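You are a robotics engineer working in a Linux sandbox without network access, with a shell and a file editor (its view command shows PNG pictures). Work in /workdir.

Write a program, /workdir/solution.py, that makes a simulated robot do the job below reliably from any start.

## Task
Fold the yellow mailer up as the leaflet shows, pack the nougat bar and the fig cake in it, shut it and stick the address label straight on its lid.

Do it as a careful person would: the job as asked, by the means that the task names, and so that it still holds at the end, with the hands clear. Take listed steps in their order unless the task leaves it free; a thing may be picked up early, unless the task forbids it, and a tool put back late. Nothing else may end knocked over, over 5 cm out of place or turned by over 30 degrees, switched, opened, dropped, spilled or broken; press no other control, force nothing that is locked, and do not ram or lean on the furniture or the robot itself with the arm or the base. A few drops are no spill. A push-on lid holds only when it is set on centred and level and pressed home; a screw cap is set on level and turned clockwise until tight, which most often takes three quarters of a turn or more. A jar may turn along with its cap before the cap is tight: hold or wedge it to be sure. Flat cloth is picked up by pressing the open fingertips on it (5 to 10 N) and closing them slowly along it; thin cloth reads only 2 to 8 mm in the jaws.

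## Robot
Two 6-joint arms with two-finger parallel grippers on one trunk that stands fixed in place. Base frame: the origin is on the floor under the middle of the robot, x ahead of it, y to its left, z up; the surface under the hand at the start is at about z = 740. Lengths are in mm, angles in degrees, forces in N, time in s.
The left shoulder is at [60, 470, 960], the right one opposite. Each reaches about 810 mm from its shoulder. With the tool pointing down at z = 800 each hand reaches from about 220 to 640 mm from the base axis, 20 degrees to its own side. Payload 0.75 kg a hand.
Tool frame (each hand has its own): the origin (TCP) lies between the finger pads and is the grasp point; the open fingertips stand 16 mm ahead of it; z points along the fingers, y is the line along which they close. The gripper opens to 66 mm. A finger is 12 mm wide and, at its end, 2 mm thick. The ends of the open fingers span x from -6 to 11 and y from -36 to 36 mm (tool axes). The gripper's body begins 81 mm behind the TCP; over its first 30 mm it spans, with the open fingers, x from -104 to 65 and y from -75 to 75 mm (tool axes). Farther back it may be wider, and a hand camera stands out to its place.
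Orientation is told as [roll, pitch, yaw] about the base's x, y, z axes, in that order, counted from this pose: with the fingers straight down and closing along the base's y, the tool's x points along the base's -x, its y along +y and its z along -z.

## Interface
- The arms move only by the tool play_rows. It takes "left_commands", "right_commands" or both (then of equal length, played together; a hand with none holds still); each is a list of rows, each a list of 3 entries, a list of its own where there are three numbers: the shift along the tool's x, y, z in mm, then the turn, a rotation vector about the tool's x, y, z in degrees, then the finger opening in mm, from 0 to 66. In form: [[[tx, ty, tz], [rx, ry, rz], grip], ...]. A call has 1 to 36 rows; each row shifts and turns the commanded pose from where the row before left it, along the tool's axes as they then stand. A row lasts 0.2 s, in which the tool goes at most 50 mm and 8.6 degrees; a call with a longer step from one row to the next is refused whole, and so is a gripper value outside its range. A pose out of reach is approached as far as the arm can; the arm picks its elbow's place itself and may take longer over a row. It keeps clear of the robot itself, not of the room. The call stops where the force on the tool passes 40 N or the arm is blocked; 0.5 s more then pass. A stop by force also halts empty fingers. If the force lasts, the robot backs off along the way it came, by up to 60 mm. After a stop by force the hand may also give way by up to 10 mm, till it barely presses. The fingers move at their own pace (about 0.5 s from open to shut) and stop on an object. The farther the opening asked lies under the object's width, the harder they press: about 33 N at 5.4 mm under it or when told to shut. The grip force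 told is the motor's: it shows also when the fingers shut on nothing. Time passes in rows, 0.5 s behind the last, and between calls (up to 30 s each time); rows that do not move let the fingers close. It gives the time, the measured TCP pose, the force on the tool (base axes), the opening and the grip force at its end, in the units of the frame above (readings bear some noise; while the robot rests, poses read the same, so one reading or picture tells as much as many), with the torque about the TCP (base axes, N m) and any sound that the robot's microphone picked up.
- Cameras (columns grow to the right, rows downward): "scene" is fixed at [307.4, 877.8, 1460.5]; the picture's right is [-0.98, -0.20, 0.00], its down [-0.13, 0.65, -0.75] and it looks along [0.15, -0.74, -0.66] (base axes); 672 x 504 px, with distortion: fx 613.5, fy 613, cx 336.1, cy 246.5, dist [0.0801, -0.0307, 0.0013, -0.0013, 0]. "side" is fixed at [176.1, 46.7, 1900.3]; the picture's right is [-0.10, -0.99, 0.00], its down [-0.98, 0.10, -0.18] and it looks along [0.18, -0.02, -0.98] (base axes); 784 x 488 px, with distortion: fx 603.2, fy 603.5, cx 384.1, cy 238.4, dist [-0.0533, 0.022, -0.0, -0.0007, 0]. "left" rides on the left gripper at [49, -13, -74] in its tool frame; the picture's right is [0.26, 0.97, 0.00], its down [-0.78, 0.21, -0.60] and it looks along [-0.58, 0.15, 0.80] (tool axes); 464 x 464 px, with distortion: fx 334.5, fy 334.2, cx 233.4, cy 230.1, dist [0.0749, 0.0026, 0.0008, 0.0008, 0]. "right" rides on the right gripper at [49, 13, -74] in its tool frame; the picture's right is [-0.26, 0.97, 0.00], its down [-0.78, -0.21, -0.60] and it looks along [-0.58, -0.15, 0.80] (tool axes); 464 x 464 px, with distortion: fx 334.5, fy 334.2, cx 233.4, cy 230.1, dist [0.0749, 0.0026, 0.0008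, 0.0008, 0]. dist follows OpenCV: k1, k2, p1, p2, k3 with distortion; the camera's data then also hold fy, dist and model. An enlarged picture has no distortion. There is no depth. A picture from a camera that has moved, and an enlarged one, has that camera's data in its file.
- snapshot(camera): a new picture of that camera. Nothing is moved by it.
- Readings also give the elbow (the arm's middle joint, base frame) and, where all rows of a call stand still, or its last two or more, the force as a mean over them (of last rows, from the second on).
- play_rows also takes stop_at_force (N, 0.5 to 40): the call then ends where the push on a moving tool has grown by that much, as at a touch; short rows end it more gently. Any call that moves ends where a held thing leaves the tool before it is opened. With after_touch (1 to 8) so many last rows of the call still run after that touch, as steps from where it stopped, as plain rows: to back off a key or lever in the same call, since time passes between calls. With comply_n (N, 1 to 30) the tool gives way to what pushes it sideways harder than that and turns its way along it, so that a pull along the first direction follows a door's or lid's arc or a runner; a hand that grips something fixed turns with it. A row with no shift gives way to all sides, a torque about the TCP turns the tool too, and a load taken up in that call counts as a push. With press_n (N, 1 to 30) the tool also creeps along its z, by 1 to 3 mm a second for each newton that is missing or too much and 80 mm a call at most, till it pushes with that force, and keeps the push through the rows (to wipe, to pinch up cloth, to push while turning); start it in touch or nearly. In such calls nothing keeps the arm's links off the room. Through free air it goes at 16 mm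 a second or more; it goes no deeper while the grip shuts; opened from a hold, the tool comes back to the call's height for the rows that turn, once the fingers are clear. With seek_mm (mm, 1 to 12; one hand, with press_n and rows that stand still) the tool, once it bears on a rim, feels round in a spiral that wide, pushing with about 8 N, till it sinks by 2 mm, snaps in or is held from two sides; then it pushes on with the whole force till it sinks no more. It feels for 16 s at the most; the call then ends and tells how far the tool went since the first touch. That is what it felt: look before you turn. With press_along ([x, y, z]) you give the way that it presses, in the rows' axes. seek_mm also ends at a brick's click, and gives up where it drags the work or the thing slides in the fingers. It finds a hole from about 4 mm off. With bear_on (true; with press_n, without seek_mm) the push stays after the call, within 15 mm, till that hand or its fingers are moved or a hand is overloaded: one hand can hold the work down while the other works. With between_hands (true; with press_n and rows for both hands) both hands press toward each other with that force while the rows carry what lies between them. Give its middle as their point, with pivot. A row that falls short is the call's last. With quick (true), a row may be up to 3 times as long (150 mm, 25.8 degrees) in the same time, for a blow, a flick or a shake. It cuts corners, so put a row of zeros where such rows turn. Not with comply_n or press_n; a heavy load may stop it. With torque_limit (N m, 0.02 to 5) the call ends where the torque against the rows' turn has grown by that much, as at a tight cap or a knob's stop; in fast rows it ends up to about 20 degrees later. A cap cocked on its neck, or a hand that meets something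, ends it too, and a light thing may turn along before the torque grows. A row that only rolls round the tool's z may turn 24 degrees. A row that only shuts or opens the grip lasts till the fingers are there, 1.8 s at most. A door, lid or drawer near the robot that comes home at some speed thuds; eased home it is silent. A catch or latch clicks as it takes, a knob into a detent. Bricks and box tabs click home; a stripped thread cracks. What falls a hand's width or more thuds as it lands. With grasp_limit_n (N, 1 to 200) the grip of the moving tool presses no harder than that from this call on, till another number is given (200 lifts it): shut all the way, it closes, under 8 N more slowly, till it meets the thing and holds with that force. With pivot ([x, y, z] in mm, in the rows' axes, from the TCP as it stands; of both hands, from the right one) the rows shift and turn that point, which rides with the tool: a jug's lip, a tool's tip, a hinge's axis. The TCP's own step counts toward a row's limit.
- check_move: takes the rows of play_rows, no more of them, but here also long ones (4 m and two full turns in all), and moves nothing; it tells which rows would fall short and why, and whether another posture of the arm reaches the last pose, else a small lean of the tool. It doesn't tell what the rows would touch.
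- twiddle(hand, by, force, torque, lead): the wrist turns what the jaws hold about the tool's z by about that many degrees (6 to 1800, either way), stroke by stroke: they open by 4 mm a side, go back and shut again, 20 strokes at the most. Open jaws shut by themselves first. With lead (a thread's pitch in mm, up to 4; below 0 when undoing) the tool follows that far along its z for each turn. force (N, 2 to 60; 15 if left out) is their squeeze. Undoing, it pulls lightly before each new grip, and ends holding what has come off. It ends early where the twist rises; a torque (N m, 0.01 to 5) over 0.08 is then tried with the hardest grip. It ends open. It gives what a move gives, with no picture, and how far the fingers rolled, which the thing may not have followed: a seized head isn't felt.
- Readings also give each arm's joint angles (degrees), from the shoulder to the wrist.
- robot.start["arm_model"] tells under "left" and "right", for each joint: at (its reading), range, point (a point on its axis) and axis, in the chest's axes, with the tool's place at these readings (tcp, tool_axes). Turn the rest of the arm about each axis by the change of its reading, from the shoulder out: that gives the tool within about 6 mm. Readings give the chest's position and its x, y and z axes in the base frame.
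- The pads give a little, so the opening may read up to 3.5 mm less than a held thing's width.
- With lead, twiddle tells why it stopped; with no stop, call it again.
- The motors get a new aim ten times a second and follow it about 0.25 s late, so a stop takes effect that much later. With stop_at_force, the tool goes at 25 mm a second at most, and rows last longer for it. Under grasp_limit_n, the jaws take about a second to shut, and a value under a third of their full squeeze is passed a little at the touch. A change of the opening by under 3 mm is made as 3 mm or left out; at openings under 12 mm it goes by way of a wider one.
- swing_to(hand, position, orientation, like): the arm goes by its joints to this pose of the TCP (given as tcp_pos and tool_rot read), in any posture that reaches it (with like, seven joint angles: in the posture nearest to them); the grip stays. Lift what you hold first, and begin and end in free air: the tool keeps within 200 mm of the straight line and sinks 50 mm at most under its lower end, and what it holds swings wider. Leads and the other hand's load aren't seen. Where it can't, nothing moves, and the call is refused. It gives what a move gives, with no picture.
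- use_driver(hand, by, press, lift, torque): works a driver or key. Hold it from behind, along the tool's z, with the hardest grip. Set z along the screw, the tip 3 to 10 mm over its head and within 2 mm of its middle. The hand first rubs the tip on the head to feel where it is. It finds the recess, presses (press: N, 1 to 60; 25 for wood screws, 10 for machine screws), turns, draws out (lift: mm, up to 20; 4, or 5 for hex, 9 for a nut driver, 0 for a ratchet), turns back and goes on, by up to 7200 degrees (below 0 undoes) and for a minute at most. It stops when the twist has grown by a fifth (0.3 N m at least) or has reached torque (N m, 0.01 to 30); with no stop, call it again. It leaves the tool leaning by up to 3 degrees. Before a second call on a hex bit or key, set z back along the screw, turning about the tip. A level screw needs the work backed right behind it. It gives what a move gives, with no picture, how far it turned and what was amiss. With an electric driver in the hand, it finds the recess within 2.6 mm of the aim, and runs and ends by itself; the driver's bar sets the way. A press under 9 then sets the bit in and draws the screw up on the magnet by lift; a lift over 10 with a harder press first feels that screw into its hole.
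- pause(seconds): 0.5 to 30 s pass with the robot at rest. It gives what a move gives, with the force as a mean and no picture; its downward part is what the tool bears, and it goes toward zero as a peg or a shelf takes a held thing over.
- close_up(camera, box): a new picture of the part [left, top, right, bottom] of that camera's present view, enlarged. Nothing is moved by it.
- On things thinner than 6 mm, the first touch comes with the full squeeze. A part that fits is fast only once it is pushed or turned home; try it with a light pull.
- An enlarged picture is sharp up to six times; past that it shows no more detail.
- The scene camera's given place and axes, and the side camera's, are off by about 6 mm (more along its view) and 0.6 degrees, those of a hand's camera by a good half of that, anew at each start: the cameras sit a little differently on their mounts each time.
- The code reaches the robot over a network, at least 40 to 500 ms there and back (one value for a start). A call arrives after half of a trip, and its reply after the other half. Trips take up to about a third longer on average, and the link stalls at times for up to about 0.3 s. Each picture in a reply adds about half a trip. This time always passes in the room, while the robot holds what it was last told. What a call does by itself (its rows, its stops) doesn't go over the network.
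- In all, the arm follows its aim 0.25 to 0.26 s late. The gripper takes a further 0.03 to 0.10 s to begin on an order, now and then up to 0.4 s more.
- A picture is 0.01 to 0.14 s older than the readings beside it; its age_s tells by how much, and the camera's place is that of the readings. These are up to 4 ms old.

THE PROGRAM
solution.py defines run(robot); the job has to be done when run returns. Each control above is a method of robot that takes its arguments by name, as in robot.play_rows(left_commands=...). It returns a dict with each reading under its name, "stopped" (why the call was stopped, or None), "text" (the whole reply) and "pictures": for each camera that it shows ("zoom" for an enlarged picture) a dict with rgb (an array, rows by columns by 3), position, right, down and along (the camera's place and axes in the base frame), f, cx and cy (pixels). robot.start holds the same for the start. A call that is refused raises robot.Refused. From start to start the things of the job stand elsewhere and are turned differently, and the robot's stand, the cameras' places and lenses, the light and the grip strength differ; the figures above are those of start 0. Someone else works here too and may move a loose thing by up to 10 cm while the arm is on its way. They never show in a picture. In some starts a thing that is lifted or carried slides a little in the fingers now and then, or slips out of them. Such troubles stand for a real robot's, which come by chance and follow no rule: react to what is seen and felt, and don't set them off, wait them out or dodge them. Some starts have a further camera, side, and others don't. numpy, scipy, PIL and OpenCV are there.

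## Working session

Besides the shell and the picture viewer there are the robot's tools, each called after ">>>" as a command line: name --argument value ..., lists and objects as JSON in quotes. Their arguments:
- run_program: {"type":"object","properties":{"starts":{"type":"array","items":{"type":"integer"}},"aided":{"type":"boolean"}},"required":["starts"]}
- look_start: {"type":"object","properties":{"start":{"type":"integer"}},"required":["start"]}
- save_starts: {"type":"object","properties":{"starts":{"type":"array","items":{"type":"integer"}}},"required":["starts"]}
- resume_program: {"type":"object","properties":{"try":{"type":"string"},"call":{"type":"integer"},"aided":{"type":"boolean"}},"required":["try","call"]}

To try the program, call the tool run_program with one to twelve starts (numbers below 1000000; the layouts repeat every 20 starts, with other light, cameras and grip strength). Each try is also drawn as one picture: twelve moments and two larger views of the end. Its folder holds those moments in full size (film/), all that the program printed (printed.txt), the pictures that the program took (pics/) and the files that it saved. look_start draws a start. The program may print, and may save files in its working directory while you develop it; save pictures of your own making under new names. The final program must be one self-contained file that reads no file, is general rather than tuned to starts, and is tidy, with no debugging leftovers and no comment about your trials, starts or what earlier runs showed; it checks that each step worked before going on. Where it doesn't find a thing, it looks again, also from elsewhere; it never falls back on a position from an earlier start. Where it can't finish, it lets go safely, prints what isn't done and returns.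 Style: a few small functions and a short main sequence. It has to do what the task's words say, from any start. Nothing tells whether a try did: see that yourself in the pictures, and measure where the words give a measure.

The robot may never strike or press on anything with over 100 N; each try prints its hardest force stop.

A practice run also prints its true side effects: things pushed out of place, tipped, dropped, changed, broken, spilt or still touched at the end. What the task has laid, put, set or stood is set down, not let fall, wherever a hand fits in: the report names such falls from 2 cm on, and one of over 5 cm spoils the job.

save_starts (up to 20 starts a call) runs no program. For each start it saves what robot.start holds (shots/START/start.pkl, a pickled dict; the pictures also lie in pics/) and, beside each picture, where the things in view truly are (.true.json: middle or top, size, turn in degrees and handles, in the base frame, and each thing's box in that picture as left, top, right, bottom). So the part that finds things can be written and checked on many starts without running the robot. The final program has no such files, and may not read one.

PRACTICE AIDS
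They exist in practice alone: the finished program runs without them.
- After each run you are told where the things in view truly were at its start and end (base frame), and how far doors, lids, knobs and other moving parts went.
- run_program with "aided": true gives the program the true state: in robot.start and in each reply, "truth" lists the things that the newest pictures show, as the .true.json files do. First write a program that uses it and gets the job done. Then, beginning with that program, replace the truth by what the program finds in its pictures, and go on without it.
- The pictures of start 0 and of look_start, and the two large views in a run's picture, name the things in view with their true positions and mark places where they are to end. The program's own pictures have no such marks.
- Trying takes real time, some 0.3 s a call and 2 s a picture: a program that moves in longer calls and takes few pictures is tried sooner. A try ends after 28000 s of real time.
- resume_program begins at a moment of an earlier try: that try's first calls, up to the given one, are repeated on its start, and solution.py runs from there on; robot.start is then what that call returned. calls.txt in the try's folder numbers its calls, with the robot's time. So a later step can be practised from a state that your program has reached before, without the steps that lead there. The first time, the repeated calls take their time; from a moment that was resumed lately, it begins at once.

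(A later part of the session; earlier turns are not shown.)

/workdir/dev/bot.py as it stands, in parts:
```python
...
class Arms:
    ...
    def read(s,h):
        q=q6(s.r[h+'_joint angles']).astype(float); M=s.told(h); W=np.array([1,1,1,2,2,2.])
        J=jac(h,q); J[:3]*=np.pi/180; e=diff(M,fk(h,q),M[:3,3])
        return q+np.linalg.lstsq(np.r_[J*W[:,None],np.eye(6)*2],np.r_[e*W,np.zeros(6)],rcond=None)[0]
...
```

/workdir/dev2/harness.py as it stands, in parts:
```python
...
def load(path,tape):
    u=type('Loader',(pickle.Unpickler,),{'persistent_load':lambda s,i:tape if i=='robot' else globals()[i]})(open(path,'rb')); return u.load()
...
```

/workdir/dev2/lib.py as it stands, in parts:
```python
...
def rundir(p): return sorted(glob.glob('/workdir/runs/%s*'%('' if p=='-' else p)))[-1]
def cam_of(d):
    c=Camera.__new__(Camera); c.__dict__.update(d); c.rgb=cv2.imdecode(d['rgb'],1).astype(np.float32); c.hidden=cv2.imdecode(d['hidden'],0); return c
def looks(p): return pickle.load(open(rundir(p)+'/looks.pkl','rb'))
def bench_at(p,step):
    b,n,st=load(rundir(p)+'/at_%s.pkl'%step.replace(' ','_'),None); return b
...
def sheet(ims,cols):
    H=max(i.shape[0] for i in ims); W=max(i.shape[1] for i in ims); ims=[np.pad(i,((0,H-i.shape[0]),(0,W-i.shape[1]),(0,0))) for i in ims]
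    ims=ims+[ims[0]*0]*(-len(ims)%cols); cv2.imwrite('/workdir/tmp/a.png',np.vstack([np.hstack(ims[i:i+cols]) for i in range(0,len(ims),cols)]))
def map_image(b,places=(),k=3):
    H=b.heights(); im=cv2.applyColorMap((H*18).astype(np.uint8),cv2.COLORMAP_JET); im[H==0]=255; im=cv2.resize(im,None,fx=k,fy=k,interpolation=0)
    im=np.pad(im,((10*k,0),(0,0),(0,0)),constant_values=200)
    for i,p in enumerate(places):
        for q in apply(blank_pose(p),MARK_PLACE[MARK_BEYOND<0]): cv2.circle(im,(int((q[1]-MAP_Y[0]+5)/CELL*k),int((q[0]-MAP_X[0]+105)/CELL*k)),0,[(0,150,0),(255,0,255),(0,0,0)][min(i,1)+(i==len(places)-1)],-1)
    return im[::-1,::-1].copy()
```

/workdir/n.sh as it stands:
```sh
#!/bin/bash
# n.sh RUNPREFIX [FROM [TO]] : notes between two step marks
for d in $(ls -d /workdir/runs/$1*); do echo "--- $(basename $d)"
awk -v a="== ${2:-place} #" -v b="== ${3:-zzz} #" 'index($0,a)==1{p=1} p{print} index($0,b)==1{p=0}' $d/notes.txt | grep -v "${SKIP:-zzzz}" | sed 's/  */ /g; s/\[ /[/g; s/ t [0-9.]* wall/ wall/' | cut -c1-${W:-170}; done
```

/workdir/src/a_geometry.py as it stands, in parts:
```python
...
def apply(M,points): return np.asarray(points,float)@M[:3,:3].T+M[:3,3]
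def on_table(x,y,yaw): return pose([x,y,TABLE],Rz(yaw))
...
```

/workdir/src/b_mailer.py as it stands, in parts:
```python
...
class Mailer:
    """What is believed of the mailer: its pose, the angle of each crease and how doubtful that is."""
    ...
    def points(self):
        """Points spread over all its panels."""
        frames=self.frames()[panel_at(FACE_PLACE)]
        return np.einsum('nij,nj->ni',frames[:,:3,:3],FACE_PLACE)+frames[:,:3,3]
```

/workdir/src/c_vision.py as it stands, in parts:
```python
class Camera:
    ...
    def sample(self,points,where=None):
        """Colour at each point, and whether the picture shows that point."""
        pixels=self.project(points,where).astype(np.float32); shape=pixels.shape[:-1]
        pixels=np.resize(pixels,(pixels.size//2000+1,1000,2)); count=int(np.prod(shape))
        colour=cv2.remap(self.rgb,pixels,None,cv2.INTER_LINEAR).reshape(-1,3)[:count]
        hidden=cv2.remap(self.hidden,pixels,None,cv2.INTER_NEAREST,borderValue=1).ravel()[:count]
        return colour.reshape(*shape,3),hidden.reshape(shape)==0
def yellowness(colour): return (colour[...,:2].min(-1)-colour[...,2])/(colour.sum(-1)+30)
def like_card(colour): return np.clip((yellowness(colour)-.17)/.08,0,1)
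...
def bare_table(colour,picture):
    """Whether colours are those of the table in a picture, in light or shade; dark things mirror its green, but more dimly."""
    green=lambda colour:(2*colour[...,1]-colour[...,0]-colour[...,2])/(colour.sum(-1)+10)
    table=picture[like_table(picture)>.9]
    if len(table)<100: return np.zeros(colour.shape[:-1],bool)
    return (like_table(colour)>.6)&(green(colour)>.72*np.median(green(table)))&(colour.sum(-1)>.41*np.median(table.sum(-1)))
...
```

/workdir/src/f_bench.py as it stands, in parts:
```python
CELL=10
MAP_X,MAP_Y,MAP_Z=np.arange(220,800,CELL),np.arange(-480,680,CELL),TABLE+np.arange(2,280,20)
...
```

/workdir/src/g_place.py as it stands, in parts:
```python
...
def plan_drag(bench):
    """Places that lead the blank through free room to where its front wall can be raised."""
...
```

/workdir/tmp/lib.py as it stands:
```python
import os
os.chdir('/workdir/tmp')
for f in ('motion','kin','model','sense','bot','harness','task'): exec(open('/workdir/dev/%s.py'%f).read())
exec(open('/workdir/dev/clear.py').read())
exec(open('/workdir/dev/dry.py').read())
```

```bash
cd /workdir && ls runs/078_start123; sed -n '59,68p' runs/078_start123/calls.txt | cut -c1-260; sed -n '44,52p' runs/078_start124/calls.txt | cut -c1-260; ./n.sh 078_start121 place zzz | head -60
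```

```text
at_calibrate_left.pkl
at_calibrate_right.pkl
at_place.pkl
at_survey.pkl
calls.txt
film
film.png
looks.pkl
notes.txt
pics
printed.txt
solution.py
59 103.8 s play_rows
60 108.7 s play_rows
61 109.8 s play_rows
62 110.8 s play_rows
63 111.8 s play_rows
64 113.3 s play_rows
65 114.4 s play_rows
66 115.5 s play_rows
67 118.6 s play_rows
68 120.1 s play_rows
44 110.0 s play_rows
45 114.7 s play_rows
46 115.9 s play_rows
47 117.2 s play_rows
48 118.6 s play_rows
49 120.2 s play_rows
50 121.5 s play_rows
51 122.7 s play_rows
52 127.5 s play_rows
--- 078_start121
== place #48 wall 186 pic 34 rows 132 cpu 17
plan [467.9 -4.7 88.5] [445. 10. 260.] 18
spots ((190, 0), (45, 256)) [445. 20. 140.]
 . dragged #55 L e[-1 -2 4] w0.0 g17 R e[1 3 3] w0.0 g17 
look dragged #61 scsileri 0.95 [489 40 0 133] e[3 2 0] 
plan [452.8 6.5 132.8] [445. 10. 260.] 14
spots ((120, -85), (108, 183)) [445. 20. 180.]
 . dragged #68 L e[8 1 3] w0.0 g17 R e[0 3 2] w0.0 g18 
look dragged #74 scsileri 0.92 [463 59 0 173] e[4 2 0] 
plan [457.1 9.4 172.7] [445. 10. 260.] 10
spots ((120, -85), (120, 85)) [445. 10. 220.]
 . dragged #80 L e[6 3 4] w0.0 g17 R e[0 4 1] w0.0 g18 
look dragged #86 scsileri 0.92 [419 44 0 -143] e[4 2 0] 
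plan [449.6 4.1 -142.9] [445. 10. -100.] 5
spots ((-120, -85), (128, 0)) [445. 10. -100.]
 . dragged #92 L e[6 2 3] w0.0 g17 R e[2 2 1] w0.0 g18 
look dragged #98 scsileri 0.93 [405 16 0 -109] e[5 1 0] 
plan [452.2 0.5 -108.7] [445. 10. -100.] 2
spots ((-190, 0), (128, 0)) [445. 10. -100.]
 . dragged #104 L e[6 -1 2] w0.0 g17 R e[-6 6 1] w0.0 g17 
look dragged #109 scsiri 0.95 [399 16 0 -102] e[5 1 1] 
plan [447.9 5.6 -102.5] [447.9 5.6 -102.5] 1
== front #109 wall 480 pic 57 rows 395 cpu 25
plan [447.9 5.6 -102.5] [447.9 5.6 -102.5] 1
look edge #115 scsileri 0.92 [398 16 0 -102] e[4 1 1] 
 . front 0 #122 L e[6 -2 5] w33.8 g9 R e[-1 0 1] w65.9 g1 0.6 [310.0, 34.0, 743.0]
 . front 13 #123 back=2 L e[5 -1 -2] w33.1 g6 R e[-1 0 1] w65.9 g1 2.4 [311.0, 35.0, 748.0]
 . front 13 #124 L e[23 3 5] w30.2 g0 R e[-1 0 1] w65.9 g1 -0.0 [311.0, 35.0, 742.0]
 . front 26 #125 L e[18 2 7] w30.2 g0 R e[-2 3 1] w65.9 g1 0.0 [310.0, 37.0, 742.0]
 . front 72 #126 L e[10 2 5] w30.2 g0 R e[-3 2 2] w65.5 g0 -0.0 [310.0, 37.0, 742.0]
look pushed #129 scsile 0.92 [401 20 0 -102] e[5 2 1] 
TROUBLE the front wall slipped off the finger #129 
look again #141 scsileri 0.95 [394 4 0 -101] e[5 2 0] 
plan [443. -5.7 -101.2] [445. 10. -100.] 3
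look edge #146 scsile 0.92 [392 4 0 -101] e[3 2 0] 
TEXT []
TROUBLE stopped in row 5 (right hand): the force on the tool passed its limit at 40 N (the readings are from after the stop); the commanded pose is now the measured one #
look again #164 scsileri 0.95 [400 5 0 -100] e[5 3 0] 
plan [448.7 -4.3 -100.3] [445. 10. -100.] 2
look edge #170 scsileri 0.92 [399 5 0 -100] e[4 3 0] 
 . front 0 #175 L e[5 -3 8] w33.8 g10 R e[0 -1 1] w65.9 g1 1.2 [309.0, 17.0, 745.0]
 . front 13 #176 L e[24 5 5] w29.9 g0 R e[0 -2 1] w65.9 g1 0.0 [309.0, 17.0, 742.0]
 . front 13 #177 L e[20 4 6] w29.9 g0 R e[0 -1 1] w65.9 g1 0.0 [309.0, 17.0, 742.0]
 . front 26 #178 L e[15 1 8] w29.9 g0 R e[-2 -1 1] w65.9 g1 0.0 [308.0, 16.0, 742.0]
 . front 72 #179 L e[9 0 6] w29.9 g0 R e[-3 0 3] w65.2 g0 -0.0 [307.0, 18.0, 742.0]
look pushed #182 scsile 0.93 [399 4 0 -100] e[5 2 0] 
TROUBLE the front wall slipped off the finger #182 
look again #194 scsileri 0.95 [393 -10 0 -99] e[5 2 0] 
plan [442.2 -17.7 -98.9] [445. 10. -100.] 4
spots ((-190, 0), (128, 0)) [445. 10. -100.]
TEXT []
TROUBLE stopped in row 1 (right hand): the force on the tool passed its limit at 48 N (the readings are from after the stop); the commanded pose is now the measured one #
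GAVE UP
```

```bash
cd /workdir && cat > tmp/r3.py <<'E'
exec(open('/workdir/dev2/lib.py').read())
ims=[]
for run,F in (('078_start122',(475,-300,-109)),('078_start126',(403,-274,-77)),('078_start123',(521,-319,-73)),('078_start124',(301,-287,-71))):
    b=bench_at(run,'place'); im=map_image(b,plan_drag(b)[::3],k=4)[::-1,::-1].copy(); q=apply(on_table(*F),[[60,59,0],[60,-59,0],[-60,-59,0],[-60,59,0]])
    cv2.polylines(im,[np.c_[(q[:,1]-MAP_Y[0]+5)/CELL*4,(q[:,0]-MAP_X[0]+105)/CELL*4].astype(np.int32)],True,(0,0,255),1); ims.append(im[::-1,::-1].copy())
sheet(ims,2)
E
python3 tmp/r3.py
```

```text
(no output)
```

View /workdir/tmp/a.png

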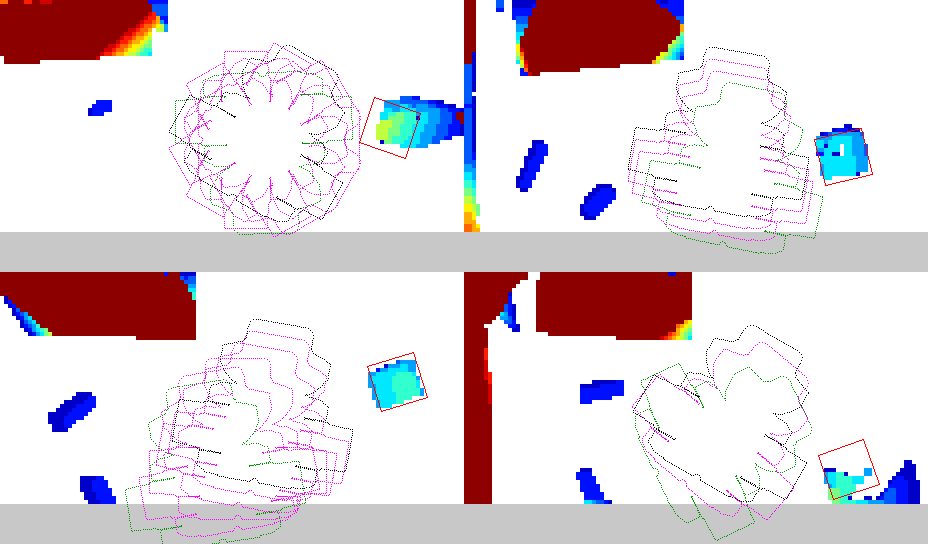

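```bash
cd /workdir && ls runs/078_start122/pics | grep png | head -60 | tr '\n' ' '; cat > tmp/r4.py <<'E'
exec(open('/workdir/dev2/lib.py').read())
fs=sorted(glob.glob(rundir(sys.argv[1])+'/pics/*.png'))
ims=[]
for i in eval(sys.argv[2]):
    f=fs[i]; im=cv2.imread(f); rgb=cv2.blur(im[...,::-1].astype(np.float32),(3,3)); m=bare_table(rgb,rgb); c=like_card(rgb)>.6
    o=im.copy(); o[m]=(o[m]*.5+[0,0,120]).astype(np.uint8); o[c]=(o[c]*.5+[120,0,0]).astype(np.uint8); k=300/max(im.shape); ims+= [cv2.resize(o,None,fx=k,fy=k,interpolation=cv2.INTER_AREA)]
    print(i,os.path.basename(f),end='; ')
sheet(ims,5)
E
python3 tmp/r4.py 078_start122 "[1,5,6,7,8,9,10,11,12,13,14,15,16,17,18]"
```

```text
000_left.png 000_right.png 000_scene.png 000_side.png 004_zoom.png 005_left.png 006_right.png 007_zoom.png 008_zoom.png 011_left.png 014_left.png 016_left.png 019_left.png 020_zoom.png 021_left.png 022_right.png 025_zoom.png 026_left.png 027_right.png 031_left.png 034_left.png 037_left.png 039_left.png 042_left.png 046_right.png 047_zoom.png 048_left.png 049_right.png 052_right.png 054_right.png 057_right.png 060_right.png 063_right.png 066_right.png 068_right.png 071_right.png 085_zoom.png 086_left.png 098_zoom.png 099_left.png 100_right.png 112_zoom.png 113_left.png 114_right.png 125_zoom.png 126_right.png 136_zoom.png 137_right.png 147_zoom.png 148_right.png 159_zoom.png 160_right.png 170_zoom.png 171_right.png 182_zoom.png 183_right.png 193_zoom.png 194_left.png 195_right.png 197_zoom.png 1 000_right.png; 5 005_left.png; 6 006_right.png; 7 007_zoom.png; 8 008_zoom.png; 9 011_left.png; 10 014_left.png; 11 016_left.png; 12 019_left.png; 13 020_zoom.png; 14 021_left.png; 15 022_right.png; 16 025_zoom.png; 17 026_left.png; 18 027_right.png; 
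```

View /workdir/tmp/a.png

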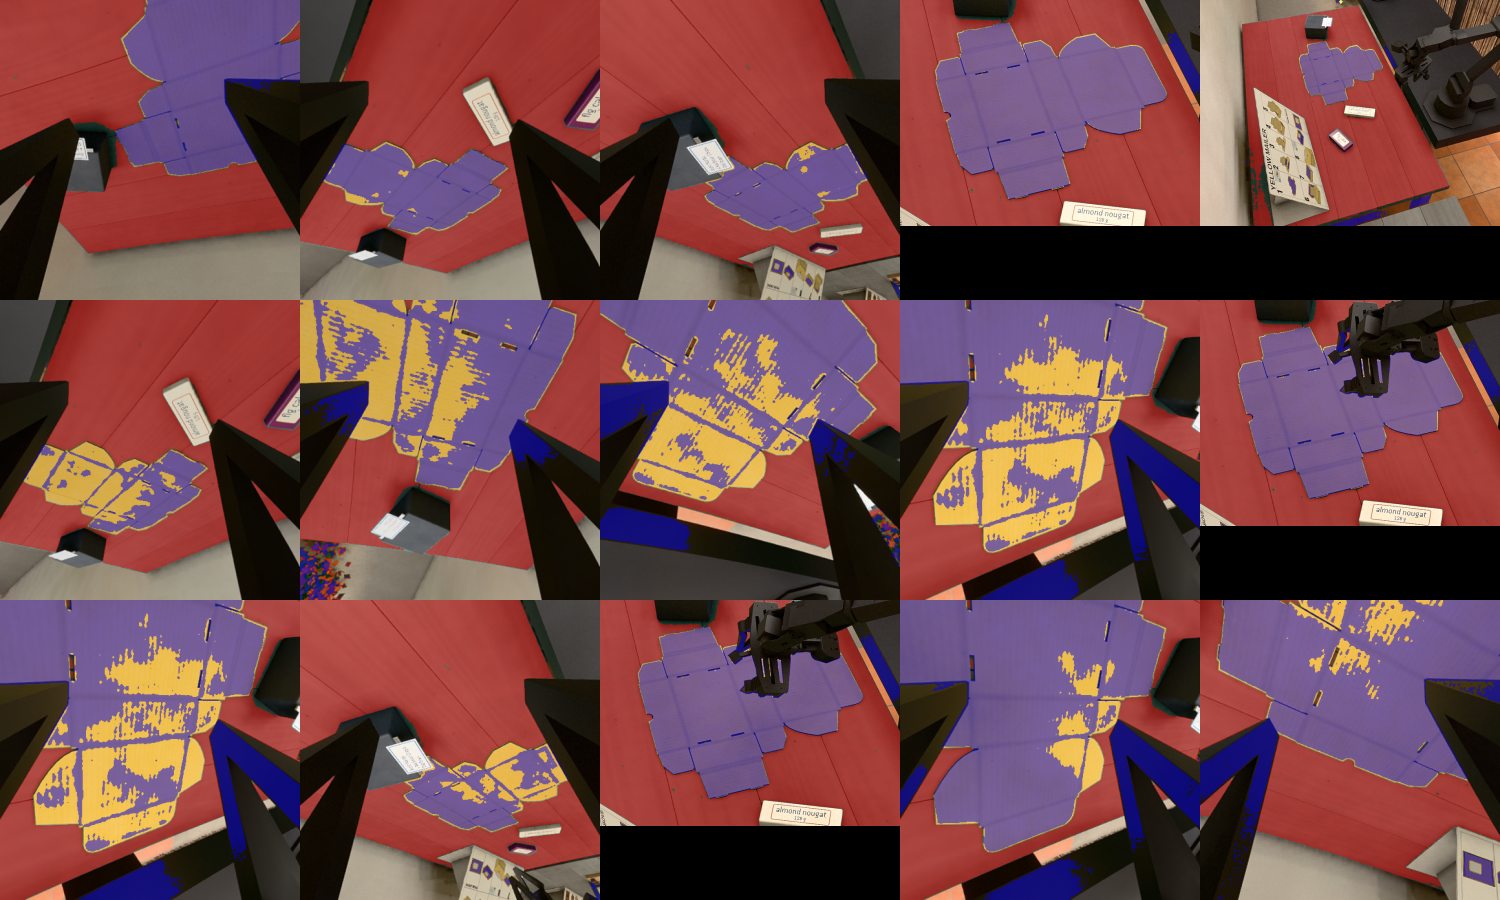

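```bash
cd /workdir && ./n.sh 078_start122 survey place | cut -c1-130; cat > tmp/r5.py <<'E'
exec(open('/workdir/dev2/lib.py').read())
for d in sorted(glob.glob('/workdir/runs/07[78]*')):
    o={}
    for l in pickle.load(open(d+'/looks.pkl','rb'))[:14]:
        if 'seen' not in l: continue
        m=Mailer(*l['seen'])
        for c in l['cams']:
            c=cam_of(c); col,sh=c.sample(m.points()); y=yellowness(col[sh]); o.setdefault(c.name,[]).append(y[y>.08])
    print(d[-3:],*['%s %s'%(n,(np.percentile(np.concatenate(v),[3,15,50,90])*100).round().astype(int)) for n,v in o.items()])
E
python3 tmp/r5.py
```

```text
--- 078_start122
== survey #0 wall 0 pic 0 rows 0 cpu 1
fixed scene 0.94 [2.6 18.4 23.1 -1.2 0. -0.4] [1. 1.5 1.5 0.1 0.2 0.1]
== calibrate left #7 wall 23 pic 10 rows 10 cpu 3
view left 0.77 333 [-18. 14.9 21.9 -3. -0.3 -2.8] [6. -34. 133. 9. 77. -67.]
solve 1 34.3 [-0.1 0.6 -0.8] [2.1 1. -0. -1.7 -1. 3.6] [-0. -0. 0. 0. 0. 0.]
view left 0.85 216 [-17. 2.4 -8.8 0. 0.8 -0.3] [44. 36. 43. 2. 100. -45.]
view left 0.73 145 [-13.7 9.3 -10.1 -1.1 -0.6 0.3] [39. 42. 41. 5. 87. -121.]
solve 3 58.3 [-0.2 0.3 -0.5] [1.6 0.7 0.1 -2.1 -0.6 2.5] [-0. -0. 0. 0. 0. 0.]
look moved? #23 scleri 0.70 [500 -21 0 91] e[2 -34 0] 
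view left 0.74 203 [1.8 8.5 -0.9 0.4 -0.6 1. ] [36. 17. 102. 28. 29. -167.]
view left 0.72 199 [3.4 5. 0.8 0.5 -0.9 0.9] [23. 50. 51. 39. 78. -165.]
solve 5 45.7 [-0.1 0.1 0.3] [1.8 0.8 -0.6 -2.6 0.4 3. ] [-0. -0. 0. 0. 0. 0.]
view left 0.89 193 [-0.4 -4.7 -0.3 0.5 0.3 0. ] [48. 42. 52. 1. 100. -1.]
view left 0.9 172 [-0.9 -2.3 0.6 0.3 0.3 -0.1] [76. 40. 72. -41. 63. 160.]
view left 0.89 176 [0.9 -2.8 0.6 0.3 0.4 -0.1] [55. 31. 62. 3. 72. 96.]
view left 0.84 110 [0.9 0.5 -0.8 0.2 0.1 -0.1] [48. 25. 91. 11. 34. 133.]
solve 9 24.7 [0. 39.8 0.5] [0.5 -0.3 0.1 -2.7 0.5 2.9] [0. 0. 0. 0. -0. 0.]
== calibrate right #34 wall 131 pic 29 rows 87 cpu 11
look moved? #39 scleri 0.61 [500 19 0 92] e[2 6 1] 
view right 0.48 348 [-7.9 49.5 9.1 0.2 -4.8 1.3] [6. -34. 133. 9. 77. -67.]
view right 0.9 220 [-10.7 5.7 11.4 2.2 0.1 3.2] [48. 43. 33. 0. 105. -40.]
solve 10 40.2 [-0. -0. 0.1] [0.5 -0.3 0.2 -2.7 0.5 2.9] [-0.4 1. 0.2 -0.4 -0.8 2.2]
view right 0.91 168 [7.1 -3.2 -6.8 0.9 0.1 0.1] [43. 46. 33. 3. 91. -118.]
view right 0.93 200 [9.8 -10.7 -1.1 -0.2 -0.5 -0.8] [40. 19. 97. 21. 31. -160.]
solve 12 38.3 [-0. -0.1 -0.1] [0.5 -0.3 0.1 -2.7 0.5 2.9] [0.5 0.8 -0.3 -1.3 0.4 3.3]
view right 0.83 201 [2.6 -3.6 -4.3 -0.4 -0.1 -0.2] [25. 53. 43. 37. 79. -161.]
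view right 0.85 187 [-3.6 -0.4 0.3 0.2 -0. -0.2] [51. 51. 33. -1. 109. -0.]
solve 14 33.0 [-5.6 -2.8 -0.2] [0.9 -0.4 0.2 -2.7 0.5 2.9] [0.2 -0. 0.2 -1. 1.4 3.3]
view right 0.9 169 [-1.3 2.5 0.8 -0.4 -0. -0.8] [77. 45. 61. -41. 66. 155.]
view right 0.9 189 [-1.3 -0. 0.1 -0.4 -0.2 -0.2] [58. 37. 50. 1. 76. 97.]
view right 0.78 115 [-0.3 -0. -1.2 -0.3 0.1 -0.3] [51. 28. 84. 7. 37. 136.]
solve 17 36.2 [0.5 0.3 0. ] [0.9 -0.3 0.2 -2.7 0.5 2.9] [0.2 -0.2 0.4 -1. 1.2 3.3]
== place #56 wall 219 pic 45 rows 150 cpu 21
100 scene [18 28 30 36] side [21 29 32 37] left [23 28 31 37] right [23 28 30 34]
101 scene [24 29 31 33] side [28 30 31 33] left [23 28 30 32] right [23 27 30 31]
108 scene [22 28 31 38] side [18 27 30 35] left [19 26 32 37] right [23 26 29 34]
118 scene [22 29 32 36] side [20 29 32 35] right [23 29 31 35] left [18 29 33 38]
120 scene [18 29 31 36] side [19 29 32 35] right [22 28 30 34] left [23 29 34 37]
121 scene [26 27 29 34] side [25 27 29 32] left [20 26 28 32] right [21 27 29 31]
122 scene [23 27 29 32] left [18 21 23 27] right [19 21 24 30]
123 scene [20 27 30 33] side [27 29 31 33] left [25 30 32 33] right [17 26 28 32]
124 scene [19 24 26 33] left [21 25 29 38] right [20 23 25 34]
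125 scene [20 30 32 36] side [18 30 33 35] right [24 29 31 35] left [25 30 34 37]
126 scene [25 29 31 33] side [28 30 31 33] left [24 29 31 33] right [22 29 31 33]
127 scene [18 29 31 35] side [15 28 31 35] left [23 28 32 36] right [25 28 30 35]
129 scene [17 29 31 34] side [21 29 31 34] left [23 28 30 36] right [23 29 31 35]
130 scene [19 29 31 36] side [22 30 32 36] left [21 29 32 38] right [20 23 27 34]
132 scene [21 29 31 35] left [21 29 32 36] right [21 28 30 34]
138 scene [20 28 31 36] side [16 28 31 36] left [22 29 33 37] right [23 27 29 34]
```

```bash
cd /workdir && for d in runs/07[78]*; do echo -n "${d: -3} "; awk '/== front/,/== crease/' $d/notes.txt | grep -m6 "edge\|\. front" | sed 's/  */ /g; s/\[ /[/g; s/look edge #[0-9]* [a-z]* [0-9.]* //; s/ R e.* g[0-9]* / /; s/#[0-9]* //; s/ \. front /|/; s/back=[0-9]* //; s/front=/f/; s/L e//; s/\[[0-9.]*, [-0-9.]*, \([0-9]*\).0\]/z\1/' | tr '\n' ' '; echo; done | cut -c1-260
```

```text
100 [387 13 0 -97] e[0 0 0]  |0 [5 1 4] w34.8 g9 0.2 z742 |13 [4 1 -4] w34.2 g7 2.0 z747 |13 f2 [1 3 -4] w34.4 g8 1.2 z746 |26 f17 [4 4 -3] w33.4 g6 2.1 z755 |72 f71 [5 2 3] w31.6 g3 0.0 z769 
101 
108 [394 8 0 -96] e[2 5 0]  |0 [5 0 3] w32.5 g8 0.6 z743 |13 [4 1 -5] w32.0 g7 2.3 z747 |13 f2 [1 3 -6] w32.3 g7 1.2 z746 |26 f15 [4 4 -6] w31.4 g4 2.7 z756 |72 f71 [4 3 1] w30.7 g2 0.0 z769 
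118 [396 22 0 -95] e[-1 1 0]  |0 [7 -4 8] w34.5 g9 1.1 z744 |13 [7 0 -4] w33.5 g6 1.7 z746 |13 f2 [5 4 -5] w34.0 g8 0.7 z744 |26 f16 [9 4 -4] w32.2 g4 3.1 z757 |72 f71 [9 1 0] w31.5 g2 0.0 z769 
120 [393 17 0 -98] e[0 2 0]  |0 [5 1 2] w33.6 g8 0.1 z742 |13 [5 2 -6] w32.9 g7 2.0 z747 |13 f2 [2 3 -6] w33.6 g8 1.2 z746 |26 f26 [9 1 -1] w31.1 g3 2.6 z761 |72 f73 [6 2 1] w30.8 g2 -0.0 z769 
121 [398 16 0 -102] e[4 1 1]  |0 [6 -2 5] w33.8 g9 0.6 z743 |13 [5 -1 -2] w33.1 g6 2.4 z748 |13 [23 3 5] w30.2 g0 -0.0 z742 |26 [18 2 7] w30.2 g0 0.0 z742 |72 [10 2 5] w30.2 g0 -0.0 z742 
122 
123 
124 [394 8 0 -103] e[-1 2 0]  |0 [3 0 5] w32.9 g10 0.6 z743 |13 [3 0 -4] w32.2 g7 2.2 z747 |13 f2 [0 3 -5] w32.5 g8 1.0 z745 |26 f14 [2 3 -3] w31.9 g6 2.7 z755 |72 f72 [5 0 3] w30.7 g2 -0.0 z769 
125 [388 14 0 -102] e[1 1 0]  |0 [5 0 3] w34.5 g8 0.2 z742 |13 [4 1 -5] w33.8 g7 2.0 z747 |13 f2 [2 4 -5] w34.1 g7 1.1 z745 |26 f24 [10 5 -1] w31.7 g2 3.2 z762 |72 f71 [4 1 2] w31.6 g2 -0.0 z769 
126 
127 [383 15 0 -101] e[-1 0 0]  |0 [4 1 1] w32.7 g8 0.4 z743 |13 [3 2 -5] w32.2 g7 3.0 z749 |13 f2 [1 3 -5] w32.4 g8 2.0 z748 |26 f24 [8 3 0] w30.8 g3 3.7 z763 |72 f75 [6 1 2] w30.6 g3 -0.0 z770 
129 [397 -2 0 -102] e[-2 -3 0]  |0 [4 0 5] w33.0 g10 0.4 z743 |13 [3 0 -5] w32.2 g7 1.6 z746 |13 f3 [1 3 -6] w32.6 g8 0.2 z743 |26 f19 [8 3 -1] w30.9 g3 3.8 z761 |72 f72 [5 2 1] w30.7 g2 0.0 z769 
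130 [396 23 0 -103] e[-3 0 0]  |0 [6 -1 4] w34.8 g9 0.9 z744 |13 [4 1 -6] w32.9 g6 2.1 z747 |13 f2 [2 3 -7] w33.3 g7 0.9 z745 |26 f11 [1 3 -7] w32.6 g6 3.1 z755 |72 f73 [5 1 1] w31.1 g2 -0.0 z769 
132 [403 19 0 -97] e[2 2 0]  |0 [4 -3 6] w32.6 g9 1.0 z744 |13 [4 -1 -4] w32.0 g7 2.0 z747 |13 f2 [2 2 -4] w32.3 g8 1.1 z745 |26 f19 [9 4 -1] w31.0 g2 3.9 z761 |72 f72 [6 2 2] w30.7 g2 0.0 z769 
138 [391 28 0 -97] e[-5 2 1]  |0 [4 0 3] w32.7 g9 0.1 z742 |13 [3 1 -6] w32.1 g7 1.6 z746 |13 f2 [1 3 -6] w32.4 g8 0.7 z744 |26 f12 [3 5 -4] w31.6 g5 2.6 z755 |72 f72 [6 2 2] w30.8 g2 -0.0 z769 
```

```bash
cd /workdir && for s in 125 129 138; do ./n.sh 078_start$s "left side" zzz | awk '{print} /TROUBLE/{exit}' | grep -v "rock [0369] [0-9]\|rock 7\|rock -7 1[03]" | sed 's/#[0-9]* //'; done; SKIP="rock [369]" ./n.sh 078_start120 "left side" "left hold"| sed 's/#[0-9]* //'
```

```text
--- 078_start125
== left side wall 743 pic 111 rows 599 cpu 30
 . tipped back=83 L e[-3 -1 2] w0.0 g16 R e[-1 1 -4] w2.1 g20 
 . at edge back=83 beL=76 L e[2 2 -1] w0.0 g15 R e[0 0 -4] w2.1 g20 
 . lowered back=77 ouL=7 toL=10 inL=10 beL=76 L e[4 5 -1] w0.0 g15 R e[3 -2 3] w3.4 g20 
 . half back=77 ouL=55 toL=6 inL=5 beL=78 feL=76 L e[0 1 0] w0.0 g15 R e[3 -1 3] w3.2 g20 
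look half scsileri 0.90 [449 21 0 -88] e[0 1 0] front=69 back=78 ouL=55 toL=3(6)? inL=9(5)? beL=79 feL=77
look wall scsileri 0.90 [451 22 0 -88] e[1 1 0] front=69 back=89 ouL=55 toL=3 inL=10(4) beL=81(87) feL=77
 . up back=90 ouL=90 toL=36 inL=11 beL=90 feL=95 L e[3 4 -2] w0.0 g15 R e[2 1 3] w2.7 g20 
look up scsileri 0.91 [450 21 0 -87] e[1 1 0] front=69 back=90 ouL=91 toL=36? inL=11? beL=90 feL=90(95)
 . open front=68 back=90 ouL=90 toL=40 inL=8 feL=96 L e[4 1 1] w66.0 g0 R e[2 1 3] w2.7 g20 
 . over front=68 back=90 ouL=90 toL=44 inL=10 beL=90 feL=97 L e[3 2 0] w66.0 g0 R e[2 1 3] w2.7 g20 
 . upright front=86 back=91 ouL=90 toL=64 inL=10 beL=90 feL=90 L e[-1 0 -3] w39.3 g0 R e[2 1 3] w2.6 g20 
look upright scsileri 0.91 [450 21 0 -87] e[1 0 0] front=86 back=91 ouL=91 toL=60(64)? inL=14(10)? beL=90 feL=90
 . flat front=86 back=91 ouL=90 toL=100 inL=14 beL=90 feL=90 L e[0 0 -3] w33.9 g2 R e[2 1 3] w2.5 g20 
 . locked front=86 back=91 ouL=90 toL=99 inL=49 beL=90 feL=90 wiR=-3 L e[-2 6 -13] w30.9 g0 R e[-1 4 3] w2.3 g20 
 . swung front=86 back=91 ouL=88 toL=96 inL=39 beL=90 feL=89 wiR=-2 L e[0 6 -8] w44.9 g1 R e[-1 4 3] w2.3 g20 
look swung scsiri 0.91 [451 28 0 -90] e[0 1 0] front=85 back=91 ouL=89 toL=104(96)? inL=29(39)? beL=90 feL=90
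 . deep front=86 back=91 ouL=88 toL=96 inL=45 beL=90 feL=89 wiR=-2 L e[1 2 -1] w53.4 g0 R e[-1 4 3] w2.3 g20 
 . rolled front=86 back=91 ouL=89 toL=98 inL=60 beL=90 feL=90 wiR=-2 L e[1 1 0] w27.4 g2 R e[-1 4 3] w2.3 g20 
 . home front=86 back=91 ouL=89 toL=96 inL=65 beL=90 feL=89 wiR=-2 L e[0 -1 1] w24.2 g20 R e[-1 4 3] w2.3 g20 
 . rock 12 0 front=83 back=91 ouL=90 toL=67 inL=109 beL=90 feL=90 L e[1 -1 1] w13.3 g20 R e[0 3 3] w2.3 g20 
 . rock -7 0 front=83 back=91 ouL=90 toL=70 inL=110 beL=90 feL=90 L e[1 2 0] w9.6 g18 R e[-1 4 3] w2.3 g20 
 . rock -7 6 front=83 back=91 ouL=90 toL=69 inL=111 beL=90 feL=90 L e[0 1 -2] w9.8 g19 R e[-1 4 3] w2.3 g20 
TROUBLE the tabs of the left wall do not click front=83 back=91 ouL=90 toL=68 inL=112 beL=90 feL=90
--- 078_start129
== left side wall 914 pic 122 rows 752 cpu 38
 . tipped back=82 L e[-1 0 1] w0.0 g26 R e[0 0 -5] w1.9 g33 
 . at edge back=82 beL=75 L e[1 0 -1] w0.0 g25 R e[0 0 -5] w1.9 g33 
 . lowered back=78 ouL=5 toL=9 inL=9 beL=75 L e[5 6 -3] w0.0 g26 R e[1 -2 4] w2.4 g33 
 . half back=78 ouL=52 toL=8 inL=6 beL=78 feL=74 L e[3 2 -1] w0.0 g26 R e[2 -1 4] w2.4 g33 
look half scsileri 0.74 [448 -3 0 -88] e[-3 -3 0] front=70 back=78 ouL=52 toL=3(7)? inL=8? beL=79 feL=75
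look wall scsileri 0.66 [450 -2 0 -88] e[-3 -4 -1] front=70 back=89 ouL=52 toL=3(6)? inL=9(5)? beL=81(86) feL=75
 . up back=90 ouL=90 toL=39 inL=10 beL=90 feL=95 L e[6 7 -3] w0.0 g26 R e[1 0 4] w2.1 g33 
look up scsileri 0.75 [450 -2 0 -87] e[-3 -3 0] front=70 back=90 ouL=90 toL=37? inL=13? beL=90 feL=90(96)
 . open front=70 back=90 ouL=90 toL=43 inL=8 feL=96 L e[6 2 0] w65.9 g0 R e[0 1 4] w2.2 g32 
 . over front=70 back=90 ouL=90 toL=50 inL=10 beL=90 feL=98 L e[5 2 -2] w65.9 g0 R e[0 1 4] w2.2 g33 
 . upright front=81 back=91 ouL=90 toL=59 inL=24 beL=90 feL=92 L e[0 1 -4] w39.4 g2 R e[3 -2 3] w1.9 g33 
look upright scsileri 0.81 [456 -2 0 -90] e[-3 -3 -1] front=80 back=91 ouL=90 toL=64(60)? inL=20(25)? beL=90 feL=90
 . again front=86 back=91 ouL=90 toL=62 inL=24 beL=90 feL=90 L e[-5 -3 -4] w39.0 g0 R e[3 -3 3] w1.9 g33 
look upright scsileri 0.82 [458 -2 0 -90] e[-3 -4 0] front=86 back=91 ouL=90 toL=66(62)? inL=19(24)? beL=90 feL=90
 . flat front=89 back=91 ouL=85 toL=80 inL=46 beL=89 feL=89 L e[-4 -2 -4] w35.5 g1 R e[3 -3 3] w1.9 g33 
 . locked front=83 back=91 ouL=89 toL=74 inL=94 beL=90 feL=89 L e[-6 7 -14] w32.5 g0 R e[2 -2 3] w1.9 g33 
 . swung front=83 back=91 ouL=88 toL=68 inL=78 beL=89 feL=89 L e[-3 5 -8] w45.0 g0 R e[2 -1 3] w1.9 g33 
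look swung scsiri 0.78 [457 1 0 -92] e[-4 -3 -1] front=83 back=92 ouL=88 toL=108(68)? inL=32(77)? beL=90 feL=90
 . deep front=82 back=92 ouL=88 toL=64 inL=82 beL=89 feL=89 L e[-2 2 -3] w53.1 g1 R e[2 -2 3] w1.9 g33 
 . rolled front=82 back=91 ouL=89 toL=68 inL=93 beL=90 feL=89 L e[-2 0 -1] w27.0 g0 R e[2 -2 3] w1.9 g33 
 . home front=82 back=91 ouL=89 toL=70 inL=103 beL=90 feL=90 L e[-3 1 0] w15.4 g2 R e[2 -3 3] w1.9 g33 
 . rock 12 0 front=83 back=91 ouL=90 toL=61 inL=114 beL=90 feL=90 L e[-2 -1 -1] w13.6 g33 R e[1 -2 3] w1.9 g33 
 . rock -7 0 front=83 back=91 ouL=90 toL=67 inL=113 beL=90 feL=90 L e[-2 1 -1] w9.0 g33 R e[0 -1 3] w1.9 g33 
 . rock -7 6 front=83 back=91 ouL=90 toL=65 inL=115 beL=90 feL=90 L e[-3 1 -3] w9.0 g33 R e[0 -1 3] w1.9 g33 
TROUBLE the tabs of the left wall do not click front=83 back=91 ouL=90 toL=64 inL=116 beL=90 feL=90
--- 078_start138
== left side wall 693 pic 86 rows 574 cpu 29
 . tipped back=86 lid=-5 wiR=-4 L e[1 -2 -1] w0.0 g26 R e[-2 1 -4] w1.9 g33 
 . at edge back=86 lid=-6 beL=74 wiR=-4 L e[1 1 -2] w0.0 g26 R e[-2 0 -4] w1.9 g33 
 . lowered back=82 ouL=4 toL=12 inL=12 beL=74 L e[4 7 -3] w0.0 g26 R e[0 0 4] w2.4 g33 
 . half back=82 ouL=46 toL=24 inL=7 beL=79 feL=74 L e[1 2 -3] w0.0 g26 R e[1 1 4] w2.4 g33 
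look half scsileri 0.92 [448 22 0 -87] e[-5 2 0] front=70 back=81 ouL=49 toL=9(23)? inL=17(7)? beL=79 feL=75
look wall scsileri 0.92 [448 22 0 -87] e[-6 2 0] front=69 back=89 ouL=50 toL=7(21)? inL=18(6)? beL=79(86)? feL=75
 . up back=90 ouL=90 toL=36 inL=11 beL=90 feL=95 L e[3 4 -3] w0.0 g26 R e[0 2 4] w2.4 g33 
look up scsileri 0.93 [448 22 0 -87] e[-5 2 0] front=69 back=90 ouL=91 toL=36? inL=12? beL=90 feL=90(95)
 . open front=69 back=91 ouL=90 toL=40 inL=10 feL=96 L e[4 2 -1] w65.9 g0 R e[-1 2 4] w2.2 g33 
 . over front=69 back=91 ouL=90 toL=45 inL=11 feL=97 L e[2 2 -1] w65.9 g0 R e[-1 2 4] w2.2 g34 
 . upright front=78 back=91 ouL=90 toL=58 inL=18 beL=90 feL=95 L e[-1 1 -4] w39.2 g1 R e[1 1 4] w2.2 g33 
look upright scsileri 0.89 [452 22 0 -88] e[-5 2 0] front=78 back=91 ouL=91 toL=61? inL=16? beL=90 feL=90(95)
 . again front=90 back=91 ouL=90 toL=66 inL=16 beL=90 feL=90 wiR=-3 L e[-1 -2 -5] w38.1 g2 R e[2 0 4] w1.9 g33 
look upright scsileri 0.90 [456 24 0 -90] e[-5 2 0] front=76(90) back=91 ouL=90 toL=65? inL=17? beL=90 feL=90
 . again front=92 back=91 ouL=90 toL=67 inL=18 beL=90 feL=90 wiR=-5 L e[-7 -4 -6] w38.3 g2 R e[4 -3 4] w2.2 g34 
look upright scsileri 0.91 [463 25 0 -94] e[-5 2 0] front=73(92) back=90 ouL=90 toL=65? inL=18? beL=90 feL=90 wiR=-0(-5)
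 . flat front=92 back=92 ouL=90 toL=68 inL=45 beL=90 feL=90 wiR=-7 L e[-9 -4 -2] w34.6 g3 R e[7 -6 4] w2.4 g33 
 . locked front=92 back=92 ouL=88 toL=60 inL=97 beL=90 feL=90 wiR=-7 L e[-7 4 -13] w32.1 g1 R e[5 -4 4] w2.7 g33 
 . swung front=82 back=92 ouL=87 toL=58 inL=86 beL=89 feL=89 wiR=-6 L e[-2 4 -9] w44.8 g1 R e[3 -2 4] w2.4 g34 
look swung scsiri 0.91 [464 27 0 -95] e[-5 2 0] front=73(82) back=90 ouL=88 toL=105(58)? inL=30(86)? beL=90 feL=90 wiR=-0(-6)
 . deep front=82 back=92 ouL=88 toL=57 inL=89 beL=89 feL=89 wiR=-5 L e[-1 1 -3] w52.1 g0 R e[2 -2 4] w2.2 g33 
 . rolled front=82 back=92 ouL=89 toL=59 inL=101 beL=90 feL=89 wiR=-5 L e[-3 -1 0] w26.7 g0 R e[2 -2 4] w2.2 g33 
 . home front=82 back=92 ouL=90 toL=62 inL=110 beL=90 feL=90 wiR=-4 L e[-3 0 -1] w15.7 g2 R e[3 -3 4] w2.2 g33 
 . rock 12 0 front=82 back=91 ouL=90 toL=56 inL=119 beL=90 feL=90 wiR=-5 L e[-2 -2 -2] w13.0 g33 R e[1 -2 4] w2.4 g33 
 . rock -7 0 front=82 back=91 ouL=90 toL=65 inL=115 beL=90 feL=90 wiR=-5 L e[-4 0 -3] w8.9 g33 R e[0 -1 4] w2.4 g33 
 . rock -7 6 front=82 back=92 ouL=90 toL=65 inL=115 beL=90 feL=90 wiR=-4 L e[-4 0 -4] w9.2 g33 R e[0 -1 4] w2.2 g33 
TROUBLE the tabs of the left wall do not click front=83 back=91 ouL=90 toL=65 inL=115 beL=90 feL=90 wiR=-4
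--- 078_start120
== left side wall 717 pic 72 rows 607 cpu 33
 . tipped back=84 wiR=-2 L e[-1 1 0] w0.0 g15 R e[0 2 -3] w2.1 g20 
 . at edge back=84 beL=72 wiR=-2 L e[2 2 -3] w0.0 g15 R e[-1 1 -3] w2.1 g20 
 . lowered back=77 ouL=5 toL=7 inL=7 beL=72 L e[3 7 -5] w0.0 g14 R e[4 -2 6] w3.1 g20 
 . half back=78 ouL=40 toL=31 inL=9 beL=72 feL=72 wiR=2 L e[3 2 -2] w0.0 g15 R e[4 -1 5] w3.1 g20 
look half scsileri 0.86 [448 -8 0 -86] e[-1 2 0] front=69 back=79 ouL=42 toL=15(31)? inL=22(9)? beL=73 feL=73
look wall scsileri 0.84 [449 -8 0 -86] e[-1 2 0] front=69 back=88 ouL=43 toL=14(29) inL=22(8) beL=73(84) feL=73
 . up back=89 ouL=90 toL=38 inL=10 beL=90 feL=96 L e[4 5 -5] w0.0 g14 R e[2 0 5] w2.8 g20 
look up scsileri 0.87 [449 -8 0 -86] e[-1 2 0] front=69 back=89 ouL=91 toL=36? inL=11? beL=90 feL=90(96)
 . open front=68 back=89 ouL=90 toL=40 inL=10 feL=96 L e[6 2 -1] w66.1 g0 R e[2 1 5] w2.8 g20 
 . over front=68 back=89 ouL=90 toL=48 inL=12 feL=98 L e[4 0 -3] w66.1 g0 R e[2 1 5] w2.8 g21 
 . upright front=85 back=90 ouL=90 toL=68 inL=10 beL=90 feL=90 L e[-1 -1 -6] w39.2 g2 R e[2 0 5] w2.8 g19 
look upright scsileri 0.88 [449 -7 0 -85] e[-1 2 0] front=85 back=90 ouL=91 toL=63(68)? inL=16(10)? beL=90 feL=90
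 . again front=86 back=90 ouL=90 toL=70 inL=10 beL=90 feL=90 L e[-3 -1 -6] w39.2 g1 R e[2 0 5] w2.8 g20 
look upright scsileri 0.89 [449 -7 0 -85] e[-1 2 1] front=86 back=90 ouL=91 toL=64(70)? inL=17(10)? beL=90 feL=90
 . flat front=89 back=90 ouL=87 toL=92 inL=33 beL=89 feL=89 L e[0 -1 -6] w35.0 g2 R e[2 1 5] w2.8 g20 
 . locked front=87 back=90 ouL=89 toL=98 inL=60 beL=90 feL=89 wiR=-4 L e[-1 9 -19] w32.2 g0 R e[-2 4 5] w2.4 g20 
 . swung front=85 back=90 ouL=88 toL=93 inL=47 beL=89 feL=89 wiR=-4 L e[0 7 -13] w45.1 g1 R e[-2 4 5] w2.4 g20 
look swung scsiri 0.88 [451 1 0 -89] e[-1 2 0] front=85 back=90 ouL=89 toL=107(93)? inL=32(47)? beL=90 feL=90
 . deep front=84 back=90 ouL=88 toL=92 inL=56 beL=90 feL=89 wiR=-4 L e[1 2 -5] w50.4 g1 R e[-2 4 5] w2.4 g20 
 . rolled front=85 back=90 ouL=89 toL=93 inL=68 beL=90 feL=90 wiR=-4 L e[0 1 -4] w26.9 g0 R e[-2 4 5] w2.4 g19 
 . home front=85 back=91 ouL=89 toL=92 inL=71 beL=90 feL=89 wiR=-4 L e[-1 -2 -1] w23.4 g19 R e[-2 4 5] w2.4 g20 
 . rock 12 0 front=83 back=91 ouL=90 toL=67 inL=109 beL=90 feL=90 wiR=-5 L e[1 -2 -3] w13.3 g20 R e[-1 3 5] w2.1 g20 
 . rock 0 0 front=83 back=91 ouL=90 toL=76 inL=104 beL=90 feL=90 wiR=-5 L e[1 0 -3] w8.4 g20 R e[-3 5 5] w2.1 g21 
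 . rock -7 0 front=84 back=91 ouL=90 toL=79 inL=101 beL=90 feL=90 wiR=-5 L e[1 1 -3] w9.4 g20 R e[-3 5 5] w2.1 g20 
 . rock 7 0 front=83 back=91 ouL=90 toL=76 inL=104 beL=90 feL=90 wiR=-5 L e[1 0 -4] w9.4 g20 R e[-2 5 5] w2.1 g20 
 . rock 0 6 front=85 back=91 ouL=90 toL=80 inL=100 beL=90 feL=90 wiR=-5 L e[0 1 -4] w8.4 g20 R e[-3 6 5] w2.1 g20 click, click
 . rock -7 6 front=87 back=91 ouL=90 toL=80 inL=100 beL=90 feL=90 wiR=-5 L e[0 1 -5] w9.8 g20 R e[-3 5 5] w2.1 g20 
look rolled scsiri 0.90 [451 3 0 -90] e[-1 2 0] front=87 back=90 ouL=91 toL=89(80)? inL=89(99)? beL=90 feL=90 wiR=0(-5)
== left top wall 998 pic 104 rows 846 cpu 44
 . pressed back=91 ouL=90 toL=94 inL=86 beL=90 feL=90 wiR=-5 L e[3 0 0] w0.0 g15 R e[-3 5 4] w2.1 g20 
== left hold wall 1021 pic 104 rows 869 cpu 44
```

```bash
cd /workdir && ls -d runs/03[3-6]* && grep -h -i "front" runs/035*/notes.txt | head -14 | cut -c1-230; grep -n "145\|150\|155\|160\|165\|170" runs/035*/solution.py | grep -i "front\|crease" | cut -c1-260 | head; python3 - <<'E'
import json,glob
t=json.load(open(glob.glob('/workdir/shots/0/pics/*scene.true.json')[0]))
for x in t['things']:
    if 'front wall' in x['name'] or 'wall top' in x['name']: print(x)
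E
```

```text
runs/033_start11
runs/034_start11
runs/035_start11
runs/036_start11
rolled # 57 t 123.6 ([421.0, 29.0, 741.0], -96.0, 0) front=5 
pushed # 58 t 127.3 ([422.0, 29.0, 741.0], -97.0, 0) front=69 
pinched # 61 t 134.9 ([427.0, 32.0, 741.0], -98.0, 0) front=71 
90 # 66 t 147.3 ([428.0, 32.0, 741.0], -98.0, 0) front=90 
moved # 67 t 149.6 ([349.0, 34.0, 742.0], -89.0, 0) front=97 
over # 68 t 152.7 ([345.0, 32.0, 741.0], -89.0, 0) front=141 fearR=-7 fearL=-7 
back # 69 t 155.9 ([345.0, 33.0, 742.0], -89.0, 0) front=95 fearR=-1 fearL=-1 
tipped # 73 t 164.6 ([315.0, 37.0, 922.0], -90.0, 40) front=58 back=1 fearR=-1 fearL=-1 
around # 77 t 172.6 ([314.0, 39.0, 923.0], -90.0, 41) front=58 back=1 lid=1 fearR=-1 fearL=-1 
shut # 78 t 174.1 ([316.0, 40.0, 926.0], -90.0, 37) front=61 back=10 fearR=-1 wingR=1 fearL=-1 
half # 79 t 177.6 ([334.0, 31.0, 847.0], -90.0, 14) front=78 back=39 fearR=-1 wingR=1 fearL=-1 
down # 80 t 180.9 ([385.0, 31.0, 742.0], -90.0, 0) front=94 back=77 fearR=-1 wingR=1 fearL=-1 
alone # 83 t 186.5 ([386.0, 31.0, 742.0], -90.0, 0) front=74 back=78 fearR=-1 wingR=1 
over # 84 t 188.8 ([386.0, 31.0, 741.0], -90.0, 0) front=74 back=106 fearR=-1 wingR=1 
580:        v['front']=th; return {h:v.put(tip(xf(H,polar(46,th,np.interp(th,[70,120,170],[9,6,3]))),R),0)}
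{'name': 'yellow mailer left wall top', 'centre': [287.0, 105.0, 741.0], 'moves': 'turns', 'axis': [0.97, 0.23, 0.0], 'pivot': [287.0, 101.0, 741.0], 'now': 0.0, 'shut_open': [90.0, 0.0], 'box': [415, 263, 482, 268]}
{'name': 'yellow mailer right wall top', 'centre': [361.0, -208.0, 741.0], 'moves': 'turns', 'axis': [-0.97, -0.23, 0.0], 'pivot': [360.0, -205.0, 741.0], 'now': 0.0, 'shut_open': [90.0, 0.0], 'box': [396, 158, 451, 161]}
{'name': 'yellow mailer front wall', 'centre': [238.0, -72.0, 741.0], 'moves': 'turns', 'axis': [-0.23, 0.97, 0.0], 'pivot': [266.0, -65.0, 741.0], 'now': 0.0, 'shut_open': [90.0, 0.0], 'box': [457, 176, 509, 240]}
```

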